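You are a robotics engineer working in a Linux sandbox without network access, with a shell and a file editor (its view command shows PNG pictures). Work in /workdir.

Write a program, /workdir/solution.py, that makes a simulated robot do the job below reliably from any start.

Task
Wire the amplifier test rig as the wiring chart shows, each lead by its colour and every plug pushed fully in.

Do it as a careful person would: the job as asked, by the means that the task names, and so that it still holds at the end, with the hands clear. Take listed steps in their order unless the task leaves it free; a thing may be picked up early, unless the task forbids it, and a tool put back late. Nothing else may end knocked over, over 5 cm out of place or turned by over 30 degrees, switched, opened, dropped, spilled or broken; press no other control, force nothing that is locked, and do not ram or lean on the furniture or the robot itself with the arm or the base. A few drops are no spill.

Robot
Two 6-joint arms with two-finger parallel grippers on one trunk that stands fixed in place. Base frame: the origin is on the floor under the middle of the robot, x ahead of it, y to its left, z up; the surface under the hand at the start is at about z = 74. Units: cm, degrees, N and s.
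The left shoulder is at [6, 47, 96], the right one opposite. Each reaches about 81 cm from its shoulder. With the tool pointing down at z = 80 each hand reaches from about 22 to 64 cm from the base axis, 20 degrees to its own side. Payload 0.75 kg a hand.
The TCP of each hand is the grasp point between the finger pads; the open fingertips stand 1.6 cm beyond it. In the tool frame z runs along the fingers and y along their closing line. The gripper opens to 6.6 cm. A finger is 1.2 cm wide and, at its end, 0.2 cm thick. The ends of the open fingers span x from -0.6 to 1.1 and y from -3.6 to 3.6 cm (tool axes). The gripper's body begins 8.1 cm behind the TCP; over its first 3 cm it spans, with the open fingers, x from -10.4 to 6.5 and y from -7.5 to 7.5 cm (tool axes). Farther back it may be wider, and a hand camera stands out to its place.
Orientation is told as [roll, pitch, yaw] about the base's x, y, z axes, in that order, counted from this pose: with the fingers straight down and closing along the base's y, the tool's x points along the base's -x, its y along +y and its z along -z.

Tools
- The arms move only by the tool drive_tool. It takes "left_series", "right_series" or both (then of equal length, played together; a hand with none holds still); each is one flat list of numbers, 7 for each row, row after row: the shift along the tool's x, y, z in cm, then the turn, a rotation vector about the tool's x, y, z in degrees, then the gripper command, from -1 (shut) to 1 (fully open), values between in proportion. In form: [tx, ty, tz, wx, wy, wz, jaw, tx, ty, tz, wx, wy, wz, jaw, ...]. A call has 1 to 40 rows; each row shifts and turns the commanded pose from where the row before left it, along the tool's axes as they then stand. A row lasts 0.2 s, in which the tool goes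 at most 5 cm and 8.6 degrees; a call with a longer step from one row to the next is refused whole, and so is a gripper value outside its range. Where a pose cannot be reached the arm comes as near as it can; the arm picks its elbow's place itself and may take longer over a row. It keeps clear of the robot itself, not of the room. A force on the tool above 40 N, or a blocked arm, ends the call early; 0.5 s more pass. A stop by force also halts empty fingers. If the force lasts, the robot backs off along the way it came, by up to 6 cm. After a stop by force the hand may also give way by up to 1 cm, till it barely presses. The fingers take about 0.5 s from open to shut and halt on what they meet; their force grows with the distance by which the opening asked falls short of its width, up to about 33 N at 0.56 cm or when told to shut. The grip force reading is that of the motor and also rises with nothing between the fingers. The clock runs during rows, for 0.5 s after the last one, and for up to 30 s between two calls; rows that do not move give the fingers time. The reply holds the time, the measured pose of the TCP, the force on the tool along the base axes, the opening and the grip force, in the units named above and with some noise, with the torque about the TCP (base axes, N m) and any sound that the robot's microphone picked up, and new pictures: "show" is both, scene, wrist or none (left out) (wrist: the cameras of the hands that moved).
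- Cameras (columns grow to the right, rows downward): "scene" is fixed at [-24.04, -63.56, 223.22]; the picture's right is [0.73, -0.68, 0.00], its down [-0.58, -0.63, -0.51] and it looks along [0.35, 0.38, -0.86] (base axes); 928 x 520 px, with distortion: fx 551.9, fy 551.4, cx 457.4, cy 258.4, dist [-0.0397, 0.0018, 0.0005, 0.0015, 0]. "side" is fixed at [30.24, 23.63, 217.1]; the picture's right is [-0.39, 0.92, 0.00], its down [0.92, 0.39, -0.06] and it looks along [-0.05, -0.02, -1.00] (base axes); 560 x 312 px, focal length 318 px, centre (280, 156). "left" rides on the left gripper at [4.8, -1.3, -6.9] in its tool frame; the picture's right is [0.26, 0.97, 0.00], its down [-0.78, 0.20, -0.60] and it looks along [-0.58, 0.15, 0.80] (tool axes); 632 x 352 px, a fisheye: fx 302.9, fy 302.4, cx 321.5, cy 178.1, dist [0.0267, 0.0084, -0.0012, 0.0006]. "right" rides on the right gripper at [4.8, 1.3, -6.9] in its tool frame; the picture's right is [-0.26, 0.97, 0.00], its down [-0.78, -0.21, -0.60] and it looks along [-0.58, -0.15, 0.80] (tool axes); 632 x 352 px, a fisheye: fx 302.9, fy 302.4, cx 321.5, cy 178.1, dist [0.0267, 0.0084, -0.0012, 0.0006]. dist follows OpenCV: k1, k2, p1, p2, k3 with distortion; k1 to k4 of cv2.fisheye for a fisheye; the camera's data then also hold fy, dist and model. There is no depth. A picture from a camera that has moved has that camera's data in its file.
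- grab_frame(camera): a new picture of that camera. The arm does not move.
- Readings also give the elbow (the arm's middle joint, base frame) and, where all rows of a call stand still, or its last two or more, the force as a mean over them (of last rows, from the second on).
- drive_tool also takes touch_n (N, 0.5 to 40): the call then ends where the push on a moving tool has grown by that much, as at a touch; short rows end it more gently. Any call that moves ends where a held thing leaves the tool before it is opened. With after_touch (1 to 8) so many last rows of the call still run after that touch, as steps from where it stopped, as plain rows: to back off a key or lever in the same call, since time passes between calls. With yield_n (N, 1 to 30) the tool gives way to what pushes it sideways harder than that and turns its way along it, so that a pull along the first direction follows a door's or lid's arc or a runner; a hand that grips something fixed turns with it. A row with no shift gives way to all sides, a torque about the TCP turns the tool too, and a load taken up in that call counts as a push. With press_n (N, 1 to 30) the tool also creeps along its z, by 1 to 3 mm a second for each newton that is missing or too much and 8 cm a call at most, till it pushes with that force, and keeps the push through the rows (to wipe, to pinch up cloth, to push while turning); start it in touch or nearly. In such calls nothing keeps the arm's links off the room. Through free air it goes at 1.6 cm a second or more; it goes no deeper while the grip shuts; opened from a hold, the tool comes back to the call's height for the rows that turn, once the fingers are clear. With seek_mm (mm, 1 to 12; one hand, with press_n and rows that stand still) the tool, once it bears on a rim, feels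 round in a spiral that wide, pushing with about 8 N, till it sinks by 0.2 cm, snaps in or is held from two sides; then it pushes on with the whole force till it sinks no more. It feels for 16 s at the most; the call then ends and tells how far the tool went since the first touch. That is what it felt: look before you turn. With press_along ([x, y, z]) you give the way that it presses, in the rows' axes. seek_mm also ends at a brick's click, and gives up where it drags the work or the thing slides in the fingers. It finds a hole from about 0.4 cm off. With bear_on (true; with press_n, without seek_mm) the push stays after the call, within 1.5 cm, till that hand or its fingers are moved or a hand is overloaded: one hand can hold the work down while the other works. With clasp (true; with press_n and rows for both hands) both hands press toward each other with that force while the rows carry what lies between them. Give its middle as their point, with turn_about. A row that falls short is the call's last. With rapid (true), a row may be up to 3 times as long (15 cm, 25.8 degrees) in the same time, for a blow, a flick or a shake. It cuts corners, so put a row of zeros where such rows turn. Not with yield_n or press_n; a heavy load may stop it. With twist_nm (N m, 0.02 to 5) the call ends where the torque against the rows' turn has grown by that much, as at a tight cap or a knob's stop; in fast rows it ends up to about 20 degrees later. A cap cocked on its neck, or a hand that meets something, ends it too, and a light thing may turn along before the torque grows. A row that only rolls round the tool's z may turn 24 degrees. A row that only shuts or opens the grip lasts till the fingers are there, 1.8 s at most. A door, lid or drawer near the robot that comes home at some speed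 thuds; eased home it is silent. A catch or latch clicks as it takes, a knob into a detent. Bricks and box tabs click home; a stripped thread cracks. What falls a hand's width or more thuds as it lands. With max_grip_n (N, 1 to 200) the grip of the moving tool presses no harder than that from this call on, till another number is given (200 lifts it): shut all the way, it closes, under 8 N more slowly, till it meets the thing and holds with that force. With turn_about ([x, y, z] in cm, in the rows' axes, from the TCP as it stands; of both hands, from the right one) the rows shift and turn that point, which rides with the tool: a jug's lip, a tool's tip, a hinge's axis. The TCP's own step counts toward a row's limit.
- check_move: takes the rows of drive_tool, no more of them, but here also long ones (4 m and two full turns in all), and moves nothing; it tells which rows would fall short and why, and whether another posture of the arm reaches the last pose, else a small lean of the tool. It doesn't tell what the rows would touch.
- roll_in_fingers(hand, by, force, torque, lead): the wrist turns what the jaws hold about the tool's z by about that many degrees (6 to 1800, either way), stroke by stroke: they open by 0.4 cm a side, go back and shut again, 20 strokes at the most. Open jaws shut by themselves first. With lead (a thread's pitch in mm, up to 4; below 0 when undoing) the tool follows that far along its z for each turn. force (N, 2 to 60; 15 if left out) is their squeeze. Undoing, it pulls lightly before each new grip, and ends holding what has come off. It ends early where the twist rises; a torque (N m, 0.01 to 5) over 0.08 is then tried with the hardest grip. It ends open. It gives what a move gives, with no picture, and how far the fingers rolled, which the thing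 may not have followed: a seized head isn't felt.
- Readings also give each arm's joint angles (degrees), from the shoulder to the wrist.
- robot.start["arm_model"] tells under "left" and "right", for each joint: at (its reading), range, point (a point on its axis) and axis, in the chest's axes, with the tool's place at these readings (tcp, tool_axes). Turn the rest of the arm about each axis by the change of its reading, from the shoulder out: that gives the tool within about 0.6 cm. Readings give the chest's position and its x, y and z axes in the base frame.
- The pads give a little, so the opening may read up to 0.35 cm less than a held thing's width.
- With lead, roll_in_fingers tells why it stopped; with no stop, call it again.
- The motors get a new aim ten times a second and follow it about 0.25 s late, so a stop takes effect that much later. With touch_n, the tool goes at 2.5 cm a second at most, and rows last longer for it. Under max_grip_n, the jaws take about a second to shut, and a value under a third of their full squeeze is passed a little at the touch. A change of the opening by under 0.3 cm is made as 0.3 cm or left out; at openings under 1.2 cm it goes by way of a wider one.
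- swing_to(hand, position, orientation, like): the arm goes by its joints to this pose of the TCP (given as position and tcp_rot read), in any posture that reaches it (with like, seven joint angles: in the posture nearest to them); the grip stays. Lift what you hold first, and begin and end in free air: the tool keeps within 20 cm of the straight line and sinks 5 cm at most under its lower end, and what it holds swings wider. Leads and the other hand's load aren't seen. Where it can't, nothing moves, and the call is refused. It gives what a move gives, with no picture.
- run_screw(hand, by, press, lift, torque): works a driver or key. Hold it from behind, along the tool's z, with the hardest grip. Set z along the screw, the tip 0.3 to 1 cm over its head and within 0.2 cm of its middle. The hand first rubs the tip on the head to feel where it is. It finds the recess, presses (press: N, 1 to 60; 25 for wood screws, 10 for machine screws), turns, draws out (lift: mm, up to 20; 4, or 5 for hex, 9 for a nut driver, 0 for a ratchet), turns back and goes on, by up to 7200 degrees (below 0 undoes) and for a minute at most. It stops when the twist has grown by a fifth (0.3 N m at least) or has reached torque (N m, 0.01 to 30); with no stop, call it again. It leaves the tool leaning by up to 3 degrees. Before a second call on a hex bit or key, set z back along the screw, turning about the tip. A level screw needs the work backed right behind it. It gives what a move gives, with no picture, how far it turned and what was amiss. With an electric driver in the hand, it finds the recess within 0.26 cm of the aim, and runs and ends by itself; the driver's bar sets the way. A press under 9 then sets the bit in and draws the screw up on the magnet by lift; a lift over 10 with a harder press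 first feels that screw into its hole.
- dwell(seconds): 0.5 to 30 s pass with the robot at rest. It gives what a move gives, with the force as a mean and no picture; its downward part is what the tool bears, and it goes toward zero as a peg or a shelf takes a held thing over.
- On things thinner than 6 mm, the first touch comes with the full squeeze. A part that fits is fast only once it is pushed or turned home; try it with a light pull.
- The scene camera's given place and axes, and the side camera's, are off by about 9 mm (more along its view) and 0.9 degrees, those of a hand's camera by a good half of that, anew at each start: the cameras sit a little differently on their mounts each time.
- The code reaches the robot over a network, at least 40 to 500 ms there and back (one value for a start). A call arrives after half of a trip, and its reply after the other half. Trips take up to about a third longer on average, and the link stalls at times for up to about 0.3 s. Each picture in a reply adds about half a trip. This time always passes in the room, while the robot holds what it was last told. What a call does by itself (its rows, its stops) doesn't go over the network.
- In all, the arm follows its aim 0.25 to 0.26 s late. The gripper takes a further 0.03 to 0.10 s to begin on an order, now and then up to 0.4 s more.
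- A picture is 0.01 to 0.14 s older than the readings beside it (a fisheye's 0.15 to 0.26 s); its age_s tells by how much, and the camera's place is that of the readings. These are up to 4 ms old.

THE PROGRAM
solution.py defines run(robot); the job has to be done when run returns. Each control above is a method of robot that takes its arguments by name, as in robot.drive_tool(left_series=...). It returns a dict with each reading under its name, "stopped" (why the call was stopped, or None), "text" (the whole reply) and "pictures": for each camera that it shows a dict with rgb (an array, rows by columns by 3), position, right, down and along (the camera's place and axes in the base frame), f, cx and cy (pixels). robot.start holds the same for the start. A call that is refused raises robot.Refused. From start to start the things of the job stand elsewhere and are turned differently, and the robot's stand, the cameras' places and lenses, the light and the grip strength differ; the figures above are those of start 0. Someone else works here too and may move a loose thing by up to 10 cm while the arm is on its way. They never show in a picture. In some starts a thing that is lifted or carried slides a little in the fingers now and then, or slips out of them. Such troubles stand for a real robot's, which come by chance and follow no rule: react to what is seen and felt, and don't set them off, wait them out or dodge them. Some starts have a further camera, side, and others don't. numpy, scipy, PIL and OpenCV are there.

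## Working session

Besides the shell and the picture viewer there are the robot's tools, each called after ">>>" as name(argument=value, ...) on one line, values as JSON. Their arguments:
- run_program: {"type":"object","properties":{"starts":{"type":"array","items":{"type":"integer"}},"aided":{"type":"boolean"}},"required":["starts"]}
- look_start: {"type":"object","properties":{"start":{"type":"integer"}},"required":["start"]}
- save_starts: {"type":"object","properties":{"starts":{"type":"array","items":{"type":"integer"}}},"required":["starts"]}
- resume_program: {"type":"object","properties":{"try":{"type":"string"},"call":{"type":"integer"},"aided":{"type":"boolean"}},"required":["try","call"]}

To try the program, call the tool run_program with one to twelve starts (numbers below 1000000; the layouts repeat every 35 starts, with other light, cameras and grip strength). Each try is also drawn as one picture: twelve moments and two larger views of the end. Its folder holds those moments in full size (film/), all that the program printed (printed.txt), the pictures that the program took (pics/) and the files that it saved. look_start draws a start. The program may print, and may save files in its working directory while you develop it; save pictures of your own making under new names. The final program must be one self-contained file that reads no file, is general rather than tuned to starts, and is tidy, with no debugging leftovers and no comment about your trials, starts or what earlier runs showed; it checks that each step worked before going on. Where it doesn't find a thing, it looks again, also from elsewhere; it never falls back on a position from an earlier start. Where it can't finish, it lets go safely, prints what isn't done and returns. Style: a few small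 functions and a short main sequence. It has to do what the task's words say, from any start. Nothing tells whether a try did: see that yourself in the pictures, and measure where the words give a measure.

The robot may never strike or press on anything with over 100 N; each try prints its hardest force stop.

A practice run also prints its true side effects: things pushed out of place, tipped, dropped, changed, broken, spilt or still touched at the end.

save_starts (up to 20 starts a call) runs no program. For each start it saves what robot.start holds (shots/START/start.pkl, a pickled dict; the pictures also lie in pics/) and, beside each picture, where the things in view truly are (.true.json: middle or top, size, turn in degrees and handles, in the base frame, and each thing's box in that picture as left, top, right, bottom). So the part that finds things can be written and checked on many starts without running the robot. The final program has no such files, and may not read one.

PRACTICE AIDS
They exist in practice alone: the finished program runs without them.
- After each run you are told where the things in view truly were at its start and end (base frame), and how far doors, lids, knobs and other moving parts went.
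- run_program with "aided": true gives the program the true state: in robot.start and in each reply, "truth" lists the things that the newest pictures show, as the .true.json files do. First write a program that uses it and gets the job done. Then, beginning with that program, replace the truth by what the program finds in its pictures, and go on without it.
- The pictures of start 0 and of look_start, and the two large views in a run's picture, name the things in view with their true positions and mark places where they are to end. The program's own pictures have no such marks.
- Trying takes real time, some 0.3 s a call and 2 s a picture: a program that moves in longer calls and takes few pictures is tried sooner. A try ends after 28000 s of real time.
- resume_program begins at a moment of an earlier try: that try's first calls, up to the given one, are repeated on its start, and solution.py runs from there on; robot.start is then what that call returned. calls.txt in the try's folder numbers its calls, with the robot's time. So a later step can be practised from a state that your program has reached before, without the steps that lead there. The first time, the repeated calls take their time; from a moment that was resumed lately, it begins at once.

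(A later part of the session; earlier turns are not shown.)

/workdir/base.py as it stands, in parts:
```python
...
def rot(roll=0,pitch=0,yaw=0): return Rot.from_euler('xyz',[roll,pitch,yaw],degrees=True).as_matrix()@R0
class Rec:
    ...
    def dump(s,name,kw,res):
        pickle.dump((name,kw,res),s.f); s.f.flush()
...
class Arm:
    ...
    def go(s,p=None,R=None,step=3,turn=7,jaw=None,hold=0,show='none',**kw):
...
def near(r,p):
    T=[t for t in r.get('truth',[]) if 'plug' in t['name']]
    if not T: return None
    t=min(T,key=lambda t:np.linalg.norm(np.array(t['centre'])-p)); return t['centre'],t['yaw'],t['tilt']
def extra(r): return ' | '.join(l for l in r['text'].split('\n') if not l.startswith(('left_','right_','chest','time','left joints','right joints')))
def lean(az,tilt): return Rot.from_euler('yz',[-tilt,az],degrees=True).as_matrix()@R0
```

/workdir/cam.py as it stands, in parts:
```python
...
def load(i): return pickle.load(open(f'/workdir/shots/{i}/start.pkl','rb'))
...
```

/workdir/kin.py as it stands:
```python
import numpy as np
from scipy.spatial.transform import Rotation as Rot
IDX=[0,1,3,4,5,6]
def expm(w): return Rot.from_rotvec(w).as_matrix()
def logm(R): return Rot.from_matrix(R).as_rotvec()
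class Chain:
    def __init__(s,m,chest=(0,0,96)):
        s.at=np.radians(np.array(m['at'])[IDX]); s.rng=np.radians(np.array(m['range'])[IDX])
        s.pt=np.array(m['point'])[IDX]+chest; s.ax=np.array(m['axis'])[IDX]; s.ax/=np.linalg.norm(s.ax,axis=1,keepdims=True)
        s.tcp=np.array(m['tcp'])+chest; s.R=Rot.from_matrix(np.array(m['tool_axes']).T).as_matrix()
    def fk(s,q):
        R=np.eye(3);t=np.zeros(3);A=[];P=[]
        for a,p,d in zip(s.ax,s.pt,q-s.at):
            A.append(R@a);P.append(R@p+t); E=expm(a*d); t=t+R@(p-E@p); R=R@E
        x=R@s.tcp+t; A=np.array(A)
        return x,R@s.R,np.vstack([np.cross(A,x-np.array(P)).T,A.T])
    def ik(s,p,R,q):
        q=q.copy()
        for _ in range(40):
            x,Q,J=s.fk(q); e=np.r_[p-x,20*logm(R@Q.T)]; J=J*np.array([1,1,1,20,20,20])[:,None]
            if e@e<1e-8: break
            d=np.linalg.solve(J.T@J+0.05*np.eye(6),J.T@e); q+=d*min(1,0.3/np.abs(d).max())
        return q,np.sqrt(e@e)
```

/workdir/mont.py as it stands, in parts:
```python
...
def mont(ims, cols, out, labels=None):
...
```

>>> resume_program(try="005_start0", call=24, aided=true)

```text
start 0: the program ran to its end; ended at 71 s after 17 calls; force stops 1, the hardest at 40 N; side effects: rig black lead a is still touched; picture: runs/008_start0/film.png
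truly, at the start (base frame, cm): patch lead middle [36.1, 70.9, 74.2]; banana plug middle [36.5, 59.5, 74.6], turned -168.0 degrees; banana plug middle [40.2, 60.3, 74.6], turned -168.0 degrees; patch lead middle [23.2, 85.1, 74.2]; banana plug middle [26.0, 74.1, 74.6], turned -156.0 degrees; banana plug middle [29.4, 75.7, 74.6], turned -156.0 degrees; patch lead middle [32.1, 69.8, 74.4]; banana plug middle [29.0, 58.7, 74.6], turned 178.0 degrees; banana plug middle [32.8, 58.6, 74.6], turned 178.0 degrees; patch lead middle [34.0, -70.1, 74.2]; jack plug middle [35.7, -60.9, 74.6], turned 8.0 degrees; jack plug middle [39.5, -60.4, 74.6], turned 8.0 degrees; patch lead middle [25.6, -58.8, 74.2]; banana plug middle [24.3, -47.5, 74.6], turned -3.0 degrees; banana plug middle [28.1, -47.7, 74.6], turned -3.0 degrees; patch lead middle [43.2, -60.8, 74.2]
truly, at the end (base frame, cm): patch lead middle [36.1, 70.9, 74.2]; banana plug middle [36.5, 59.5, 74.6], turned -168.0 degrees; banana plug middle [40.2, 60.3, 74.6], turned -168.0 degrees; patch lead middle [23.2, 85.1, 74.2]; banana plug middle [25.9, 74.1, 74.6], turned -158.0 degrees; banana plug middle [29.4, 75.6, 74.6], turned -157.0 degrees; patch lead middle [38.4, 40.9, 75.2]; banana plug middle [52.8, 38.9, 78.3], turned -91.0 degrees; banana plug middle [37.8, 54.9, 74.6], turned -11.0 degrees; patch lead middle [34.0, -70.1, 74.2]; jack plug middle [35.7, -60.9, 74.6], turned 8.0 degrees; jack plug middle [39.5, -60.4, 74.6], turned 8.0 degrees; patch lead middle [25.6, -58.8, 74.2]; banana plug middle [24.3, -47.5, 74.6], turned -3.0 degrees; banana plug middle [28.1, -47.7, 74.6], turned -3.0 degrees; patch lead middle [43.2, -60.8, 74.2]
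 2.9, 0.6] stops so far: 1, the hardest at 40 N
left t 59.2 cmd [48.1 39.1 79.8] err [-0.42  0.16  0.44] rerr [-0.  -0.  -0.1] F [-12.    2.6   2.4] w 1.02 None
    ([48.4, 39.0, 78.8], -90.0, 90) [53.67, 3.89, 82.42] [2.3, 2.1, -0.1] stops so far: 1, the hardest at 40 N
left t 60.4 cmd [48.6 39.1 79.8] err [-0.61  0.16  0.46] rerr [ 0.1  0.3 -0.1] F [-18.5   2.8   6.2] w 1.02 None
    ([48.7, 39.0, 78.9], -90.0, 89) [53.66, 3.9, 82.42] [2.3, 2.7, 1.0] stops so far: 1, the hardest at 40 N
left t 61.5 cmd [49.1 39.1 79.8] err [-0.71  0.15  0.25] rerr [ 0.1  0.6 -0.2] F [-18.4   2.    4.4] w 1.02 None
    ([49.1, 39.0, 78.7], -90.0, 90) [53.65, 3.91, 82.42] [2.0, 1.2, -0.1] stops so far: 1, the hardest at 40 N
left t 62.8 cmd [49.6 39.1 79.8] err [-0.84  0.15 -0.04] rerr [ 0.2  0.9 -0.1] F [-16.1   3.1   0.4] w 1.02 None
    ([49.5, 39.0, 78.4], -90.0, 90) [53.65, 3.93, 82.43] [1.3, 0.1, 0.6] stops so far: 1, the hardest at 40 N
left t 63.9 cmd [50.1 39.1 79.8] err [-0.93  0.14 -0.02] rerr [ 0.3  1.1 -0.1] F [-18.4   2.1   1.3] w 1.02 None
    ([49.9, 39.0, 78.4], -90.0, 90) [53.64, 3.94, 82.43] [2.9, 2.1, -0.2] stops so far: 1, the hardest at 40 N
left t 65.1 cmd [50.6 39.1 79.8] err [-1.11  0.13 -0.06] rerr [0.3 1.3 0. ] F [-22.5   2.8   4.1] w 1.02 None
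    ([50.2, 39.0, 78.4], -90.0, 90) [53.64, 3.94, 82.43] [1.6, 1.1, 0.3] stops so far: 1, the hardest at 40 N
left t 66.2 cmd [51.1 39.1 79.8] err [-0.91  0.12 -0.06] rerr [ 0.3  1.1 -0.1] F [-19.4   3.2   2.1] w 1.02 None
    ([50.9, 39.0, 78.3], -90.0, 90) [53.63, 3.95, 82.42] [0.6, 1.5, 0.0] stops so far: 1, the hardest at 40 N
left t 67.5 cmd [51.6 39.1 79.8] err [-0.96  0.11 -0.08] rerr [ 0.3  1.1 -0.1] F [-19.8   3.2   2.2] w 1.02 None
    ([51.4, 39.0, 78.3], -90.0, 90) [53.62, 3.95, 82.42] [0.8, 0.5, 0.1] stops so far: 1, the hardest at 40 N
left t 68.6 cmd [52.1 39.1 79.8] err [-0.89  0.09 -0.08] rerr [ 0.4  1.1 -0.3] F [-19.    2.5   2. ] w 1.02 None
    ([51.9, 39.0, 78.3], -90.0, 90) [53.62, 3.96, 82.42] [1.4, 1.0, 0.0] stops so far: 1, the hardest at 40 N
left t 69.8 cmd [52.6 39.1 79.8] err [-0.93  0.08 -0.1 ] rerr [ 0.5  1.1 -0.4] F [-19.4   3.5   2.5] w 1.02 None
    ([52.4, 38.9, 78.3], -90.0, 91) [53.62, 3.96, 82.42] [0.7, 1.4, 1.0] stops so far: 1, the hardest at 40 N
left t 70.9 cmd [53.1 39.1 79.8] err [-0.98  0.08 -0.1 ] rerr [ 0.5  1.2 -0.5] F [-19.1   3.1   1.8] w 1.02 None
    ([52.8, 38.9, 78.3], -91.0, 91) [53.61, 3.96, 82.42] [0.4, 0.4, 0.0] stops so far: 1, the hardest at 40 N
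```

```bash
cd /workdir; head -12 runs/008_start0/printed.txt | cut -c1-400
```

```text
right t 47.3 cmd [ 40. -15.  96.] err [-0.42 -0.63 -0.31] rerr [-1.4  0.2 -0.3] F [-8.1 -7.6  1.7] w 0.0 None
right t 50.2 cmd [53.54  4.66 85.63] err [ 0.03 -0.58 -0.58] rerr [-1.2 -0.2 -0.2] F [-16.3 -17.5   2. ] w 0.0 None
right t 51.6 cmd [53.04  4.16 83.63] err [ 0.27 -0.36 -0.06] rerr [-1.  -0.4 -0.2] F [3.8 1.9 4.5] w 0.0 None
55.4 [53.46  3.97 82.35] [-1.4, -45.3, 48.7] [ -8.8 -11.9  11.6] 0.0 
56.9 [53.7   3.88 82.44] [-1.7, -45.8, 48.9] [ 6.9  6.9 -1.2] 0.0 stops so far: 1, the hardest at 40 N | stopped in row 4 (right hand): the force on the tool passed its limit at 40 N (the readings are from after the stop); the commanded pose is now the measured one
left t 58.1 cmd [47.6 39.1 79.8] err [-0.46  0.17  0.38] rerr [ 0.   0.1 -0.1] F [-11.8   2.7   2. ] w 1.02 None
    ([47.9, 39.0, 78.8], -90.0, 89) [53.68, 3.89, 82.43] [2.0, 2.9, 0.6] stops so far: 1, the hardest at 40 N
left t 59.2 cmd [48.1 39.1 79.8] err [-0.42  0.16  0.44] rerr [-0.  -0.  -0.1] F [-12.    2.6   2.4] w 1.02 None
    ([48.4, 39.0, 78.8], -90.0, 90) [53.67, 3.89, 82.42] [2.3, 2.1, -0.1] stops so far: 1, the hardest at 40 N
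left t 60.4 cmd [48.6 39.1 79.8] err [-0.61  0.16  0.46] rerr [ 0.1  0.3 -0.1] F [-18.5   2.8   6.2] w 1.02 None
    ([48.7, 39.0, 78.9], -90.0, 89) [53.66, 3.9, 82.42] [2.3, 2.7, 1.0] stops so far: 1, the hardest at 40 N
left t 61.5 cmd [49.1 39.1 79.8] err [-0.71  0.15  0.25] rerr [ 0.1  0.6 -0.2] F [-18.4   2.    4.4] w 1.02 None
```

```bash
cd /workdir; sed -i 's/x-p,p))/x-p,p,J,np.array(r[side+"_ft_force"]),np.array(r[side+"_torque"]),side))/; $d' t4.py; cat >> t4.py <<'E'
D=[d for d in D if np.abs(d[0]).max()<3]
for name in ('pinv','exact','damped.1','damped.3'):
    A=[];b=[]
    for e,tau,last,q,_,p,J,F,Tq,side in D:
        J=J*np.array([.01,.01,.01,1,1,1])[:,None]
        if name=='pinv': G=np.linalg.pinv(J[:3].T)
        elif name=='exact': G=np.linalg.inv(J.T)[:3]
        else: G=np.linalg.solve(J@J.T+np.diag([0,0,0,1,1,1])*float(name[6:])*10,J)[:3]
        A.append(np.c_[-G*e, -G[:,1]*J[2,1], -G[:,2]*J[2,2],-G[:,4]*J[2,4],-G[:,1],-G[:,2]]); b.append(F)
    A=np.vstack(A);b=np.concatenate(b); c=np.linalg.lstsq(A,b,rcond=None)[0]; print(name,c,np.std(A@c-b),np.std(b))
E
python3 t4.py | tail -4
```

```text
pinv [   1.68    1.56    8.04    1.08    6.6  -167.     -1.53    5.21   -8.5    -0.51    0.78] 4.592741679911857 8.494765962216645
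exact [  1.2    3.08   0.83  -0.1   -0.82  -0.2  -10.65   2.61   5.14  -2.78   0.21] 3.9575212747995048 8.494765962216645
damped.1 [ 2.4   2.15  5.16 -1.7   5.65 -4.17 -4.15  1.86  3.66 -1.34 -0.3 ] 4.568398375114983 8.494765962216645
damped.3 [ 2.    1.75  7.03 -0.24  6.73 -3.86 -1.98  2.05 -0.97 -0.64 -0.03] 4.532221823384795 8.494765962216645
```

```bash
cd /workdir; cat base.py > solution.py; cat >> solution.py <<'E'
def run(robot):
    robot=Rec(robot)
    L=Arm(robot,'left'); L.cp=np.array([47.1,39.1,79.8]); L.cR=rot(0,-25,0); L.jaw=-1
    Rr=Arm(robot,'right'); Rr.cR=lean(48,45); Rr.cp=np.array([53.8,5,80.5])-1.6*Rr.cR[:,2]+[0,0,2.0]; Rr.jaw=-1
    u=np.array([.67,.74,0])
    for d in ((-1,0),(-1,0),(-1,-0.2),(-1,-0.2),(-1,-0.2),(-1,-0.2),(0,-0.3),(-1,-0.2)):
        Rr.go(Rr.cp+[0,0,d[0]]+u*d[1],step=0.5,hold=3); print('    ',Rr.p,Rr.last['right_torque'],Rr.last['right_joint angles'],Rr.last['right_gripper_width'])
        if np.linalg.norm(Rr.F)>30: break
    for i in range(12):
        L.go(L.cp+[0.5,0,0],hold=1,show='wrist' if i%2 else 'none'); r=L.last; print('   ',near(r,L.p),r['right_position'],r['right_ft_force'],extra(r))
        if L.F[0]<-36: break
E
```

```text
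(no output)
```

>>> resume_program(try="008_start0", call=27, aided=true)

```text
start 0: the program ran to its end; ended at 80 s after 20 calls; force stops 1, the hardest at 40 N; side effects: rig is still touched; rig black lead a is still touched; picture: runs/009_start0/film.png
truly, at the start (base frame, cm): patch lead middle [36.1, 70.9, 74.2]; banana plug middle [36.5, 59.5, 74.6], turned -168.0 degrees; banana plug middle [40.2, 60.3, 74.6], turned -168.0 degrees; patch lead middle [23.2, 85.1, 74.2]; banana plug middle [26.0, 74.1, 74.6], turned -156.0 degrees; banana plug middle [29.4, 75.7, 74.6], turned -156.0 degrees; patch lead middle [32.1, 69.8, 74.4]; banana plug middle [29.0, 58.7, 74.6], turned 178.0 degrees; banana plug middle [32.8, 58.6, 74.6], turned 178.0 degrees; patch lead middle [34.0, -70.1, 74.2]; jack plug middle [35.7, -60.9, 74.6], turned 8.0 degrees; jack plug middle [39.5, -60.4, 74.6], turned 8.0 degrees; patch lead middle [25.6, -58.8, 74.2]; banana plug middle [24.3, -47.5, 74.6], turned -3.0 degrees; banana plug middle [28.1, -47.7, 74.6], turned -3.0 degrees; patch lead middle [43.2, -60.8, 74.2]
truly, at the end (base frame, cm): patch lead middle [36.1, 70.9, 74.2]; banana plug middle [36.5, 59.5, 74.6], turned -168.0 degrees; banana plug middle [40.2, 60.3, 74.6], turned -168.0 degrees; patch lead middle [23.2, 85.1, 74.2]; banana plug middle [25.9, 74.1, 74.6], turned -158.0 degrees; banana plug middle [29.4, 75.6, 74.6], turned -157.0 degrees; patch lead middle [38.2, 40.9, 75.1]; banana plug middle [52.6, 38.9, 78.2], turned -91.0 degrees; banana plug middle [37.7, 55.0, 74.6], turned -11.0 degrees; patch lead middle [34.0, -70.1, 74.2]; jack plug middle [35.7, -60.9, 74.6], turned 8.0 degrees; jack plug middle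 [39.5, -60.4, 74.6], turned 8.0 degrees; patch lead middle [25.6, -58.8, 74.2]; banana plug middle [24.3, -47.5, 74.6], turned -3.0 degrees; banana plug middle [28.1, -47.7, 74.6], turned -3.0 degrees; patch lead middle [43.2, -60.8, 74.2]
 so far: 1, the hardest at 40 N
left t 68.0 cmd [48.1 39.1 79.8] err [-0.42  0.1   0.36] rerr [-0.  -0.  -0.1] F [-12.6   2.1   3.8] w 1.02 None
    ([48.4, 38.9, 78.8], -90.0, 90) [53.87, 4.16, 82.33] [2.6, 1.7, 14.9] stops so far: 1, the hardest at 40 N
left t 69.2 cmd [48.6 39.1 79.8] err [-0.63  0.07  0.36] rerr [ 0.1  0.3 -0.2] F [-19.    3.    6.4] w 1.02 None
    ([48.7, 38.9, 78.8], -90.0, 90) [53.87, 4.17, 82.34] [0.9, 1.1, 14.2] stops so far: 1, the hardest at 40 N
left t 70.3 cmd [49.1 39.1 79.8] err [-1.05  0.03  0.17] rerr [ 0.3  1.  -0.1] F [-25.4   3.4  10. ] w 1.02 None
    ([48.7, 38.9, 78.7], -90.0, 92) [53.86, 4.17, 82.32] [2.5, 0.6, 14.0] stops so far: 1, the hardest at 40 N
left t 71.5 cmd [49.6 39.1 79.8] err [-0.88  0.02  0.11] rerr [ 0.3  1.  -0.1] F [-20.8   3.2   4.1] w 1.02 None
    ([49.4, 38.9, 78.6], -90.0, 94) [53.87, 4.18, 82.35] [1.5, -0.6, 14.2] stops so far: 1, the hardest at 40 N
left t 72.6 cmd [50.1 39.1 79.8] err [-0.97  0.01 -0.01] rerr [ 0.3  1.1 -0.2] F [-20.    1.9   4.7] w 1.02 None
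    ([49.8, 38.9, 78.5], -90.0, 94) [53.86, 4.19, 82.35] [1.1, -0.3, 13.9] stops so far: 1, the hardest at 40 N
left t 73.9 cmd [50.6 39.1 79.8] err [-0.97  0.01 -0.05] rerr [ 0.3  1.1 -0.4] F [-20.8   1.1   4.5] w 1.02 None
    ([50.3, 38.9, 78.4], -90.0, 94) [53.86, 4.19, 82.35] [-0.9, 0.4, 14.5] stops so far: 1, the hardest at 40 N
left t 75.0 cmd [51.1 39.1 79.8] err [-1.06 -0.02 -0.05] rerr [ 0.3  1.2 -0.2] F [-20.5   2.3   2.7] w 1.02 None
    ([50.7, 38.8, 78.4], -90.0, 94) [53.86, 4.2, 82.35] [0.4, -0.6, 13.2] stops so far: 1, the hardest at 40 N
left t 76.2 cmd [51.6 39.1 79.8] err [-1.13  0.07 -0.29] rerr [ 0.4  1.5 -0. ] F [-18.4   2.3   0. ] w 1.02 None
    ([51.2, 38.9, 78.2], -90.0, 94) [53.86, 4.2, 82.37] [0.3, -0.2, 14.4] stops so far: 1, the hardest at 40 N
left t 77.3 cmd [52.1 39.1 79.8] err [-1.23  0.08 -0.29] rerr [ 0.4  1.5 -0. ] F [-22.3   3.3   3.1] w 1.02 None
    ([51.6, 38.9, 78.2], -90.0, 94) [53.85, 4.2, 82.35] [-0.3, 0.0, 14.6] stops so far: 1, the hardest at 40 N
left t 78.5 cmd [52.6 39.1 79.8] err [-1.19  0.06 -0.26] rerr [ 0.5  1.5 -0.4] F [-21.7   3.    1.6] w 1.02 None
    ([52.1, 38.9, 78.2], -90.0, 94) [53.85, 4.23, 82.34] [0.8, -0.2, 14.4] stops so far: 1, the hardest at 40 N
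left t 79.7 cmd [53.1 39.1 79.8] err [-1.16  0.05 -0.27] rerr [ 0.5  1.4 -0.5] F [-22.2   1.1   2. ] w 1.02 None
    ([52.6, 38.9, 78.2], -91.0, 93) [53.85, 4.23, 82.34] [4.8, 5.2, 14.5] stops so far: 1, the hardest at 40 N
```

```bash
cd /workdir; head -18 runs/009_start0/printed.txt | cut -c1-300
```

```text
right t 53.4 cmd [53.04  4.16 82.63] err [ 0.22 -0.4  -0.24] rerr [-1.2 -0.2 -0.2] F [-3.2 -5.   4.9] w 0.0 None
     [53.26  3.76 82.39] [-0.28, 0.32, -0.01] [47.1, 54.5, 0.0, 58.8, -0.5, 22.5, -0.7] 0.0
right t 55.1 cmd [53.04  4.16 81.63] err [ 0.37 -0.21  0.76] rerr [-0.5 -0.8 -0.3] F [-5.3 -4.6  9.4] w 0.0 None
     [53.41  3.95 82.39] [-0.37, 0.3, -0.01] [47.1, 54.7, 0.0, 58.8, -0.5, 21.4, -0.7] 0.0
right t 56.5 cmd [52.91  4.01 80.63] err [ 0.8  -0.13  1.8 ] rerr [-0.1 -1.5 -0.2] F [6.  5.7 0.8] w 0.0 stopped in row 4 (right hand): the force on the tool passed its limit at 40 N (the readings are from after the stop); the commanded pose is now the measured one
     [53.71  3.88 82.43] [-0.33, 0.13, 0.04] [46.9, 54.8, 0.0, 58.9, -0.6, 20.4, -0.9] 0.0
right t 58.5 cmd [52.77  3.86 79.63] err [0.98 0.13 2.77] rerr [ 0.5 -2.  -0.2] F [5.1 5.8 3.1] w 0.0 None
     [53.75  3.99 82.4 ] [-0.32, 0.2, -0.01] [46.9, 54.9, 0.0, 59.4, -0.6, 19.1, -0.9] 0.0
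right t 60.4 cmd [52.64  3.72 78.63] err [1.19 0.36 3.75] rerr [ 1.3 -2.8 -0.3] F [1.2 2.1 7.1] w 0.0 None
     [53.83  4.08 82.38] [-0.34, 0.18, 0.01] [46.9, 54.9, 0.0, 59.9, -0.7, 17.4, -0.8] 0.0
right t 62.3 cmd [52.51  3.57 77.63] err [1.4  0.64 4.71] rerr [ 2.1 -3.3 -0.4] F [-3.4 -5.4 10.6] w 0.0 None
     [53.91  4.21 82.34] [0.13, 0.0, -0.04] [47.0, 55.0, 0.0, 60.4, -0.8, 15.9, -0.5] 0.0
right t 63.8 cmd [52.31  3.35 77.63] err [1.51 0.77 4.71] rerr [ 2.3 -3.5 -0.4] F [13.4 11.9 10.3] w 0.0 None
     [53.82  4.12 82.34] [-0.18, 0.23, -0.02] [47.0, 54.6, 0.0, 61.2, -0.8, 15.1, -0.5] 0.0
right t 65.7 cmd [52.17  3.2  76.63] err [1.7  0.97 5.7 ] rerr [ 2.8 -4.  -0.4] F [ 3.1  2.9 14.9] w 0.0 None
     [53.87  4.17 82.33] [-0.22, 0.25, -0.01] [47.0, 54.6, 0.0, 61.7, -0.9, 13.9, -0.3] 0.0
left t 66.8 cmd [47.6 39.1 79.8] err [-0.41  0.11  0.38] rerr [ 0.   0.1 -0.1] F [-12.2   1.7   2.9] w 1.02 None
    ([47.9, 39.0, 78.8], -90.0, 90) [53.87, 4.15, 82.33] [1.9, 1.7, 14.3] stops so far: 1, the hardest at 40 N
```

```bash
cd /workdir; cat > trk.py <<'E'
import numpy as np, cv2
from scipy.spatial.transform import Rotation as Rot
from scipy.ndimage import map_coordinates
def expm(w): return Rot.from_rotvec(w).as_matrix()
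def unit(v): return v/(np.linalg.norm(v,axis=-1,keepdims=True)+1e-12)
def pix(p,X):
    x,y,z=X[...,0],X[...,1],X[...,2]
    r=np.hypot(x,y)+1e-9; t=np.arctan2(r,z); k=p['dist']; t2=t*t
    s=t*(1+t2*(k[0]+t2*(k[1]+t2*(k[2]+t2*k[3]))))/r
    return np.stack([p['f']*x*s+p['cx'],p['fy']*y*s+p['cy']],-1)
def campose(p): return np.array([p['right'],p['down'],p['along']]).T, np.array(p['position'],float)
def logimg(p,s=0.8): return cv2.GaussianBlur((p['rgb'].astype(np.float32)/255)**0.75,(0,0),s)
def samp(I,uv):
    uv=uv.astype(np.float32); sh=uv.shape[:-1]; uv=uv.reshape(-1,sh[-1],2)
    return cv2.remap(I,uv[...,0],uv[...,1],cv2.INTER_LINEAR,borderMode=cv2.BORDER_REPLICATE).reshape(*sh,-1)
E
cat > t5.py <<'E'
from cam import *; from mont import *
import trk
V,masks,X=pickle.load(open('ba.pkl','rb'))
v=[v for v in V if v['id']==(6,31)][0]; w=[v for v in V if v['id']==(6,16)][0]
ims=[]
for v in (v,w):
    a=v['rgb'][::-1,::-1,::-1][60:290,150:470]; ims.append(cv2.resize((255*(a/255)**.7).astype(np.uint8),None,fx=2.8,fy=2.8,interpolation=cv2.INTER_CUBIC))
mont(ims,2,'v/a.png')
E
python3 t5.py
```

```text
(no output)
```

View /workdir/v/a.png

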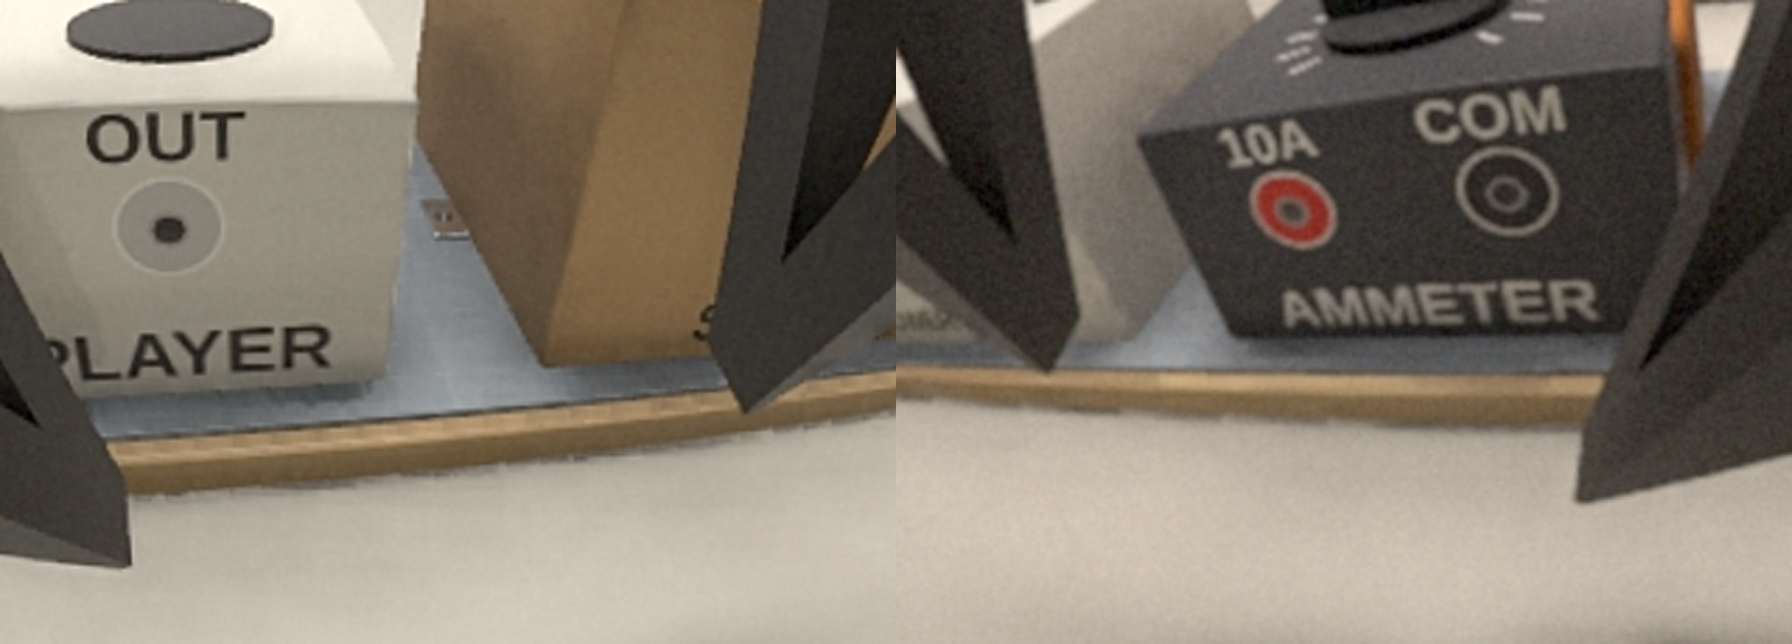

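```bash
cd /workdir; cat > trk.py <<'E'
import numpy as np, cv2
from scipy.spatial.transform import Rotation as Rot
def expm(w): return Rot.from_rotvec(w).as_matrix()
def unit(v): return v/(np.linalg.norm(v,axis=-1,keepdims=True)+1e-12)
def pix(p,X):
    x,y,z=X[...,0],X[...,1],X[...,2]
    r=np.hypot(x,y)+1e-9; t=np.arctan2(r,z); k=p['dist']; t2=t*t
    s=t*(1+t2*(k[0]+t2*(k[1]+t2*(k[2]+t2*k[3]))))/r
    return np.stack([p['f']*x*s+p['cx'],p['fy']*y*s+p['cy']],-1)
def campose(p): return np.array([p['right'],p['down'],p['along']]).T, np.array(p['position'],float)
MIX=np.array([[1/3,1/3,1/3],[1,0,-1],[.5,-1,.5]],np.float32)
def tones(rgb): return np.log(np.asarray(rgb,np.float32)+25)@MIX.T
def samp(I,uv):
    uv=uv.astype(np.float32); sh=uv.shape[:-1]; uv=uv.reshape(-1,sh[-1],2)
    return cv2.remap(I,uv[...,0],uv[...,1],cv2.INTER_LINEAR,borderMode=cv2.BORDER_REPLICATE).reshape(*sh,-1)
C=dict(white=(150,145,128),dark=(45,43,42),brown=(135,100,55),mat=(100,108,116),wood=(125,97,58),table=(190,180,165),red=(150,30,30),black=(33,32,30),rim=(150,146,132),grey=(125,122,110),pcb=(40,90,170))
P0=dict(y0=[35.8,20.85,8.7,-13.8,-23.7],y1=[23.8,11.25,-11.3,-20.8,-35.7],top=[8.3,6.3,6.3,6.3,8.3],sy=[32.0,27.5,18.1,14.05,6.6,3.0,-1.2,-5.45,-9.05,-17.35,-27.65,-31.7],
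  sz=[4.3],sx=[-0.03],deck=[1.25],mx=[-1.0],bx=[-1.3],bz=[0.],me=[38.,-38.],be=[38.3,-38.3],r=[.7,.7,.82,.21],pcb=[1.0,7.7,-10.3,6.45])
FACE=['white','dark','dark','white','brown']; KIND='k r r k r k g r k g r k'.split(); ON=[0,0,1,1,2,2,2,2,2,3,4,4]
def model(p,ns=None):
    rows=[];cnt=[]
    def change(a,b): return tones(b)-tones(a) if b is not None else np.zeros(3)
    def line(a,b,n,ca,cb,step=.4):
        a,b=np.array(a,float),np.array(b,float); m=ns[len(cnt)] if ns else max(2,int(np.linalg.norm(b-a)/step)); cnt.append(m)
        for t in (np.arange(m)+.5)/m: rows.append(np.r_[a+t*(b-a),unit(b-a),n,change(ca,cb),len(cnt)])
    def ring(c,r,ca,cb,m):
        cnt.append(m)
        for a in np.arange(m)*2*np.pi/m:
            n=np.array([0,np.cos(a),np.sin(a)]); rows.append(np.r_[c+r*n,0,-n[2],n[1],n,change(ca,cb),len(cnt)])
    d=p['deck'][0]
    line([p['mx'][0],p['me'][0],d],[p['mx'][0],p['me'][1],d],[-1,0,0],C['mat'],C['wood'],.6)
    line([p['bx'][0],p['be'][0],p['bz'][0]],[p['bx'][0],p['be'][1],p['bz'][0]],[-1,0,-1],C['wood'],C['table'],.6)
    for e,s in ((0,1),(1,-1)):
        line([p['mx'][0],p['me'][e],d],[3,p['me'][e],d],[0,s,0],C['mat'],C['wood'])
    for i in range(5):
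        a,b,t,c=p['y0'][i],p['y1'][i],p['top'][i],np.array(C[FACE[i]])
        line([0,a,d],[0,b,d],[-1,0,-1],c,C['mat'])
        line([0,a,t],[0,b,t],[1,0,1],c,c*1.5)
        line([0,a,d],[0,a,t],[0,1,0],c,None,.3); line([0,b,d],[0,b,t],[0,-1,0],c,None,.3)
    for y,k,o in zip(p['sy'],KIND,ON):
        c=np.array([p['sx'][0],y,p['sz'][0]])
        if k=='r': ring(c,p['r'][0],C['red'],C['rim'],20)
        if k=='k' and FACE[o]!='dark': ring(c,p['r'][1],C['black'],C['rim'],20)
        if k!='r' and FACE[o]=='dark': ring(c,p['r'][2],C['rim'],C['dark'],20)
        if k=='g': ring(c,p['r'][3],C['black'],C['grey'],10)
    x,a,b,z=p['pcb']; t=np.array(C['dark'])*1.5
    line([x,a,z],[x,b,z],[-1,0,0],C['pcb'],t,.6); line([x,a,z],[6,a,z],[0,1,0],C['pcb'],t); line([x,b,z],[6,b,z],[0,-1,0],C['pcb'],t)
    return np.array(rows),cnt
def outline(p,M,R,t):
    X=(M[:,:3]-t)@R; uv=pix(p,X); tan=unit(pix(p,X+.01*M[:,3:6]@R)-uv); n=tan[:,::-1]*[1,-1]
    n*=np.sign(((pix(p,X+.01*M[:,6:9]@R)-uv)*n).sum(1))[:,None]
    h,w=p['rgb'].shape[:2]
    return uv,n,(uv>3).all(1)&(uv[:,0]<w-4)&(uv[:,1]<h-4)&(np.linalg.norm(X,axis=1)<45)
def grads(p,s):
    I=cv2.GaussianBlur(tones(p['rgb']),(0,0),s)
    return cv2.Sobel(I,-1,1,0,scale=1/8),cv2.Sobel(I,-1,0,1,scale=1/8)
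def response(G,uv,n,W,floor):
    gx,gy=samp(G[0],uv),samp(G[1],uv); g=gx*n[:,None,:1]+gy*n[:,None,1:]
    size=np.sqrt((gx**2+gy**2).sum(-1))+1e-9; known=np.abs(W).sum(1)[:,None]>0
    along=np.where(known,(g*unit(W)[:,None]).sum(-1),np.linalg.norm(g,axis=-1))
    return along,np.clip(along/size,0,1)**4*size/(size+floor)
def match(G,uv,n,W,reach):
    s=np.arange(-reach-1,reach+1.01,.5); a,q=response(G,uv[:,None]+s[:,None]*n[:,None],n,W,.02)
    peak=(a[:,1:-1]>a[:,:-2])&(a[:,1:-1]>=a[:,2:])&(a[:,1:-1]>.012)
    sc=peak*q[:,1:-1]*np.exp(-.5*(s[1:-1]/reach)**2); k=sc.argmax(1); i=np.arange(len(k))
    l,c,r=a[i,k],a[i,k+1],a[i,k+2]
    return s[k+1]+.25*(l-r)/np.minimum(l-2*c+r,-1e-9),np.where(sc[i,k]>.25,q[i,k+1],0)
E
cat > cal.py <<'E'
from cam import *; from mont import *; from trk import *
np.set_printoptions(precision=2,suppress=True,linewidth=200)
V,masks,X=pickle.load(open('ba.pkl','rb'))
V=[v for v in V if v['id'] not in((6,19),(6,20),(6,2))]
Rr=expm([0,0,-0.0267]); tr=np.array([51.18,7.6,74.2])
for v in V:
    R,t=campose(v); v['R'],v['t']=Rr.T@R,Rr.T@(t-tr); v['G']=grads(v,1.0); v['R0'],v['t0']=v['R'].copy(),v['t'].copy()
keys=[(k,i) for k in P0 for i in range(len(P0[k]))]; p={k:list(x) for k,x in P0.items()}; M,ns=model(p)
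for it in range(22):
    reach=max(2,9-it*.6); M,_=model(p,ns); dM=[]
    for k,i in keys:
        p[k][i]+=1e-3; dM.append((model(p,ns)[0][:,:3]-M[:,:3])/1e-3); p[k][i]-=1e-3
    dM=np.array(dM); nk=len(keys); H=np.zeros((nk+6*len(V),)*2); g=np.zeros(len(H)); allr=[]
    for j,v in enumerate(V):
        uv,n,ok=outline(v,M,v['R'],v['t']); d,w=match(v['G'],uv,n,M[:,9:12],reach); w=w*ok
        Xc=M[:,:3]-v['t']; D=np.stack([((pix(v,(Xc+1e-3*e)@v['R'])-uv)*n).sum(1)/1e-3 for e in np.eye(3)],1)
        J=np.c_[np.einsum('kni,ni->nk',dM,D),-D,np.cross(D,Xc)]; w=w/(1+(d/(reach*.3))**2)**2
        ix=np.r_[np.arange(nk),nk+6*j+np.arange(6)]; H[np.ix_(ix,ix)]+=J.T@(J*w[:,None]); g[ix]+=J.T@(w*d)
        pw=np.array([1,1,1,400,400,400])*1.; a=nk+6*j+np.arange(6); H[a,a]+=pw; g[a]-=pw*np.r_[v['t']-v['t0'],Rot.from_matrix(v['R']@v['R0'].T).as_rotvec()]
        v['m']=(uv,n,d,w); allr.append(np.c_[M[:,12],d,w][ok])
    for a,(k,i) in enumerate(keys):
        pw=1e6 if it<5 or k in('sz',) else (3000 if k in('y0','y1') and i in (0,2,4) else 30); H[a,a]+=pw; g[a]-=pw*(p[k][i]-P0[k][i])
    dx=np.linalg.solve(H,g)
    for a,(k,i) in enumerate(keys): p[k][i]+=dx[a]
    for j,v in enumerate(V): e=dx[nk+6*j:nk+6*j+6]; v['t']=v['t']+e[:3]; v['R']=expm(e[3:])@v['R']
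for k in p: print(k,np.array(p[k]))
A=np.vstack(allr)
print(' '.join(f"{int(e)}:{(A[(A[:,0]==e),2]>.1).mean():.2f}/{np.sqrt(np.mean(A[(A[:,0]==e)&(A[:,2]>.01),1]**2)):.2f}" for e in np.unique(A[:,0])))
for v in V: del v['G']
pickle.dump((V,p),open('cal.pkl','wb'))
ims=[]
for v in V[3::7]:
    a=cv2.resize(v['rgb'][...,::-1],None,fx=1.5,fy=1.5)
    for uv,n,d,w in zip(*v['m']): cv2.circle(a,tuple((uv*1.5+.25).round().astype(int).clip(-9,2000)),1,(0,255,0) if w>.1 else (0,0,255),-1)
    ims.append(a[::-1,::-1][:400].copy())
mont(ims,2,'v/a.png')
E
time python3 cal.py
```

```text
y0 [ 35.81  20.93   8.73 -13.85 -23.71]
y1 [ 23.77  11.32 -11.29 -20.84 -35.71]
top [8.25 6.26 6.23 6.22 8.23]
sy [ 31.99  27.54  18.15  14.11   6.57   2.96  -1.25  -5.49  -9.1  -17.36 -27.71 -31.72]
sz [4.3]
sx [-0.06]
deck [1.1]
mx [-0.97]
bx [-1.28]
bz [0.02]
me [ 37.94 -37.81]
be [ 38.3 -38.3]
r [0.7  0.71 0.89 0.21]
pcb [  0.94   7.84 -10.33   6.4 ]
1:0.40/0.48 2:0.48/0.62 3:0.16/0.85 4:0.15/0.51 5:0.50/0.48 6:0.64/0.31 7:0.50/0.54 8:0.41/0.68 9:0.45/0.34 10:0.45/0.59 11:0.51/0.58 12:0.35/0.59 13:0.44/0.37 14:0.52/0.44 15:0.37/0.65 16:0.43/0.60 17:0.34/0.63 18:0.45/0.56 19:0.44/0.51 20:0.59/0.42 21:0.60/0.29 22:0.60/0.24 23:0.43/0.52 24:0.45/0.52 25:0.63/0.38 26:0.58/0.33 27:0.35/0.42 28:0.40/0.61 29:0.33/0.45 30:0.36/0.61 31:0.53/0.53 32:0.45/0.44 33:0.50/0.35 34:0.45/0.48 35:0.54/0.50 36:0.49/0.33 37:0.52/0.29 38:0.51/0.31 39:0.35/0.41 40:0.44/0.40
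real	0m22.291s
user	0m27.521s
sys	0m0.212s
```

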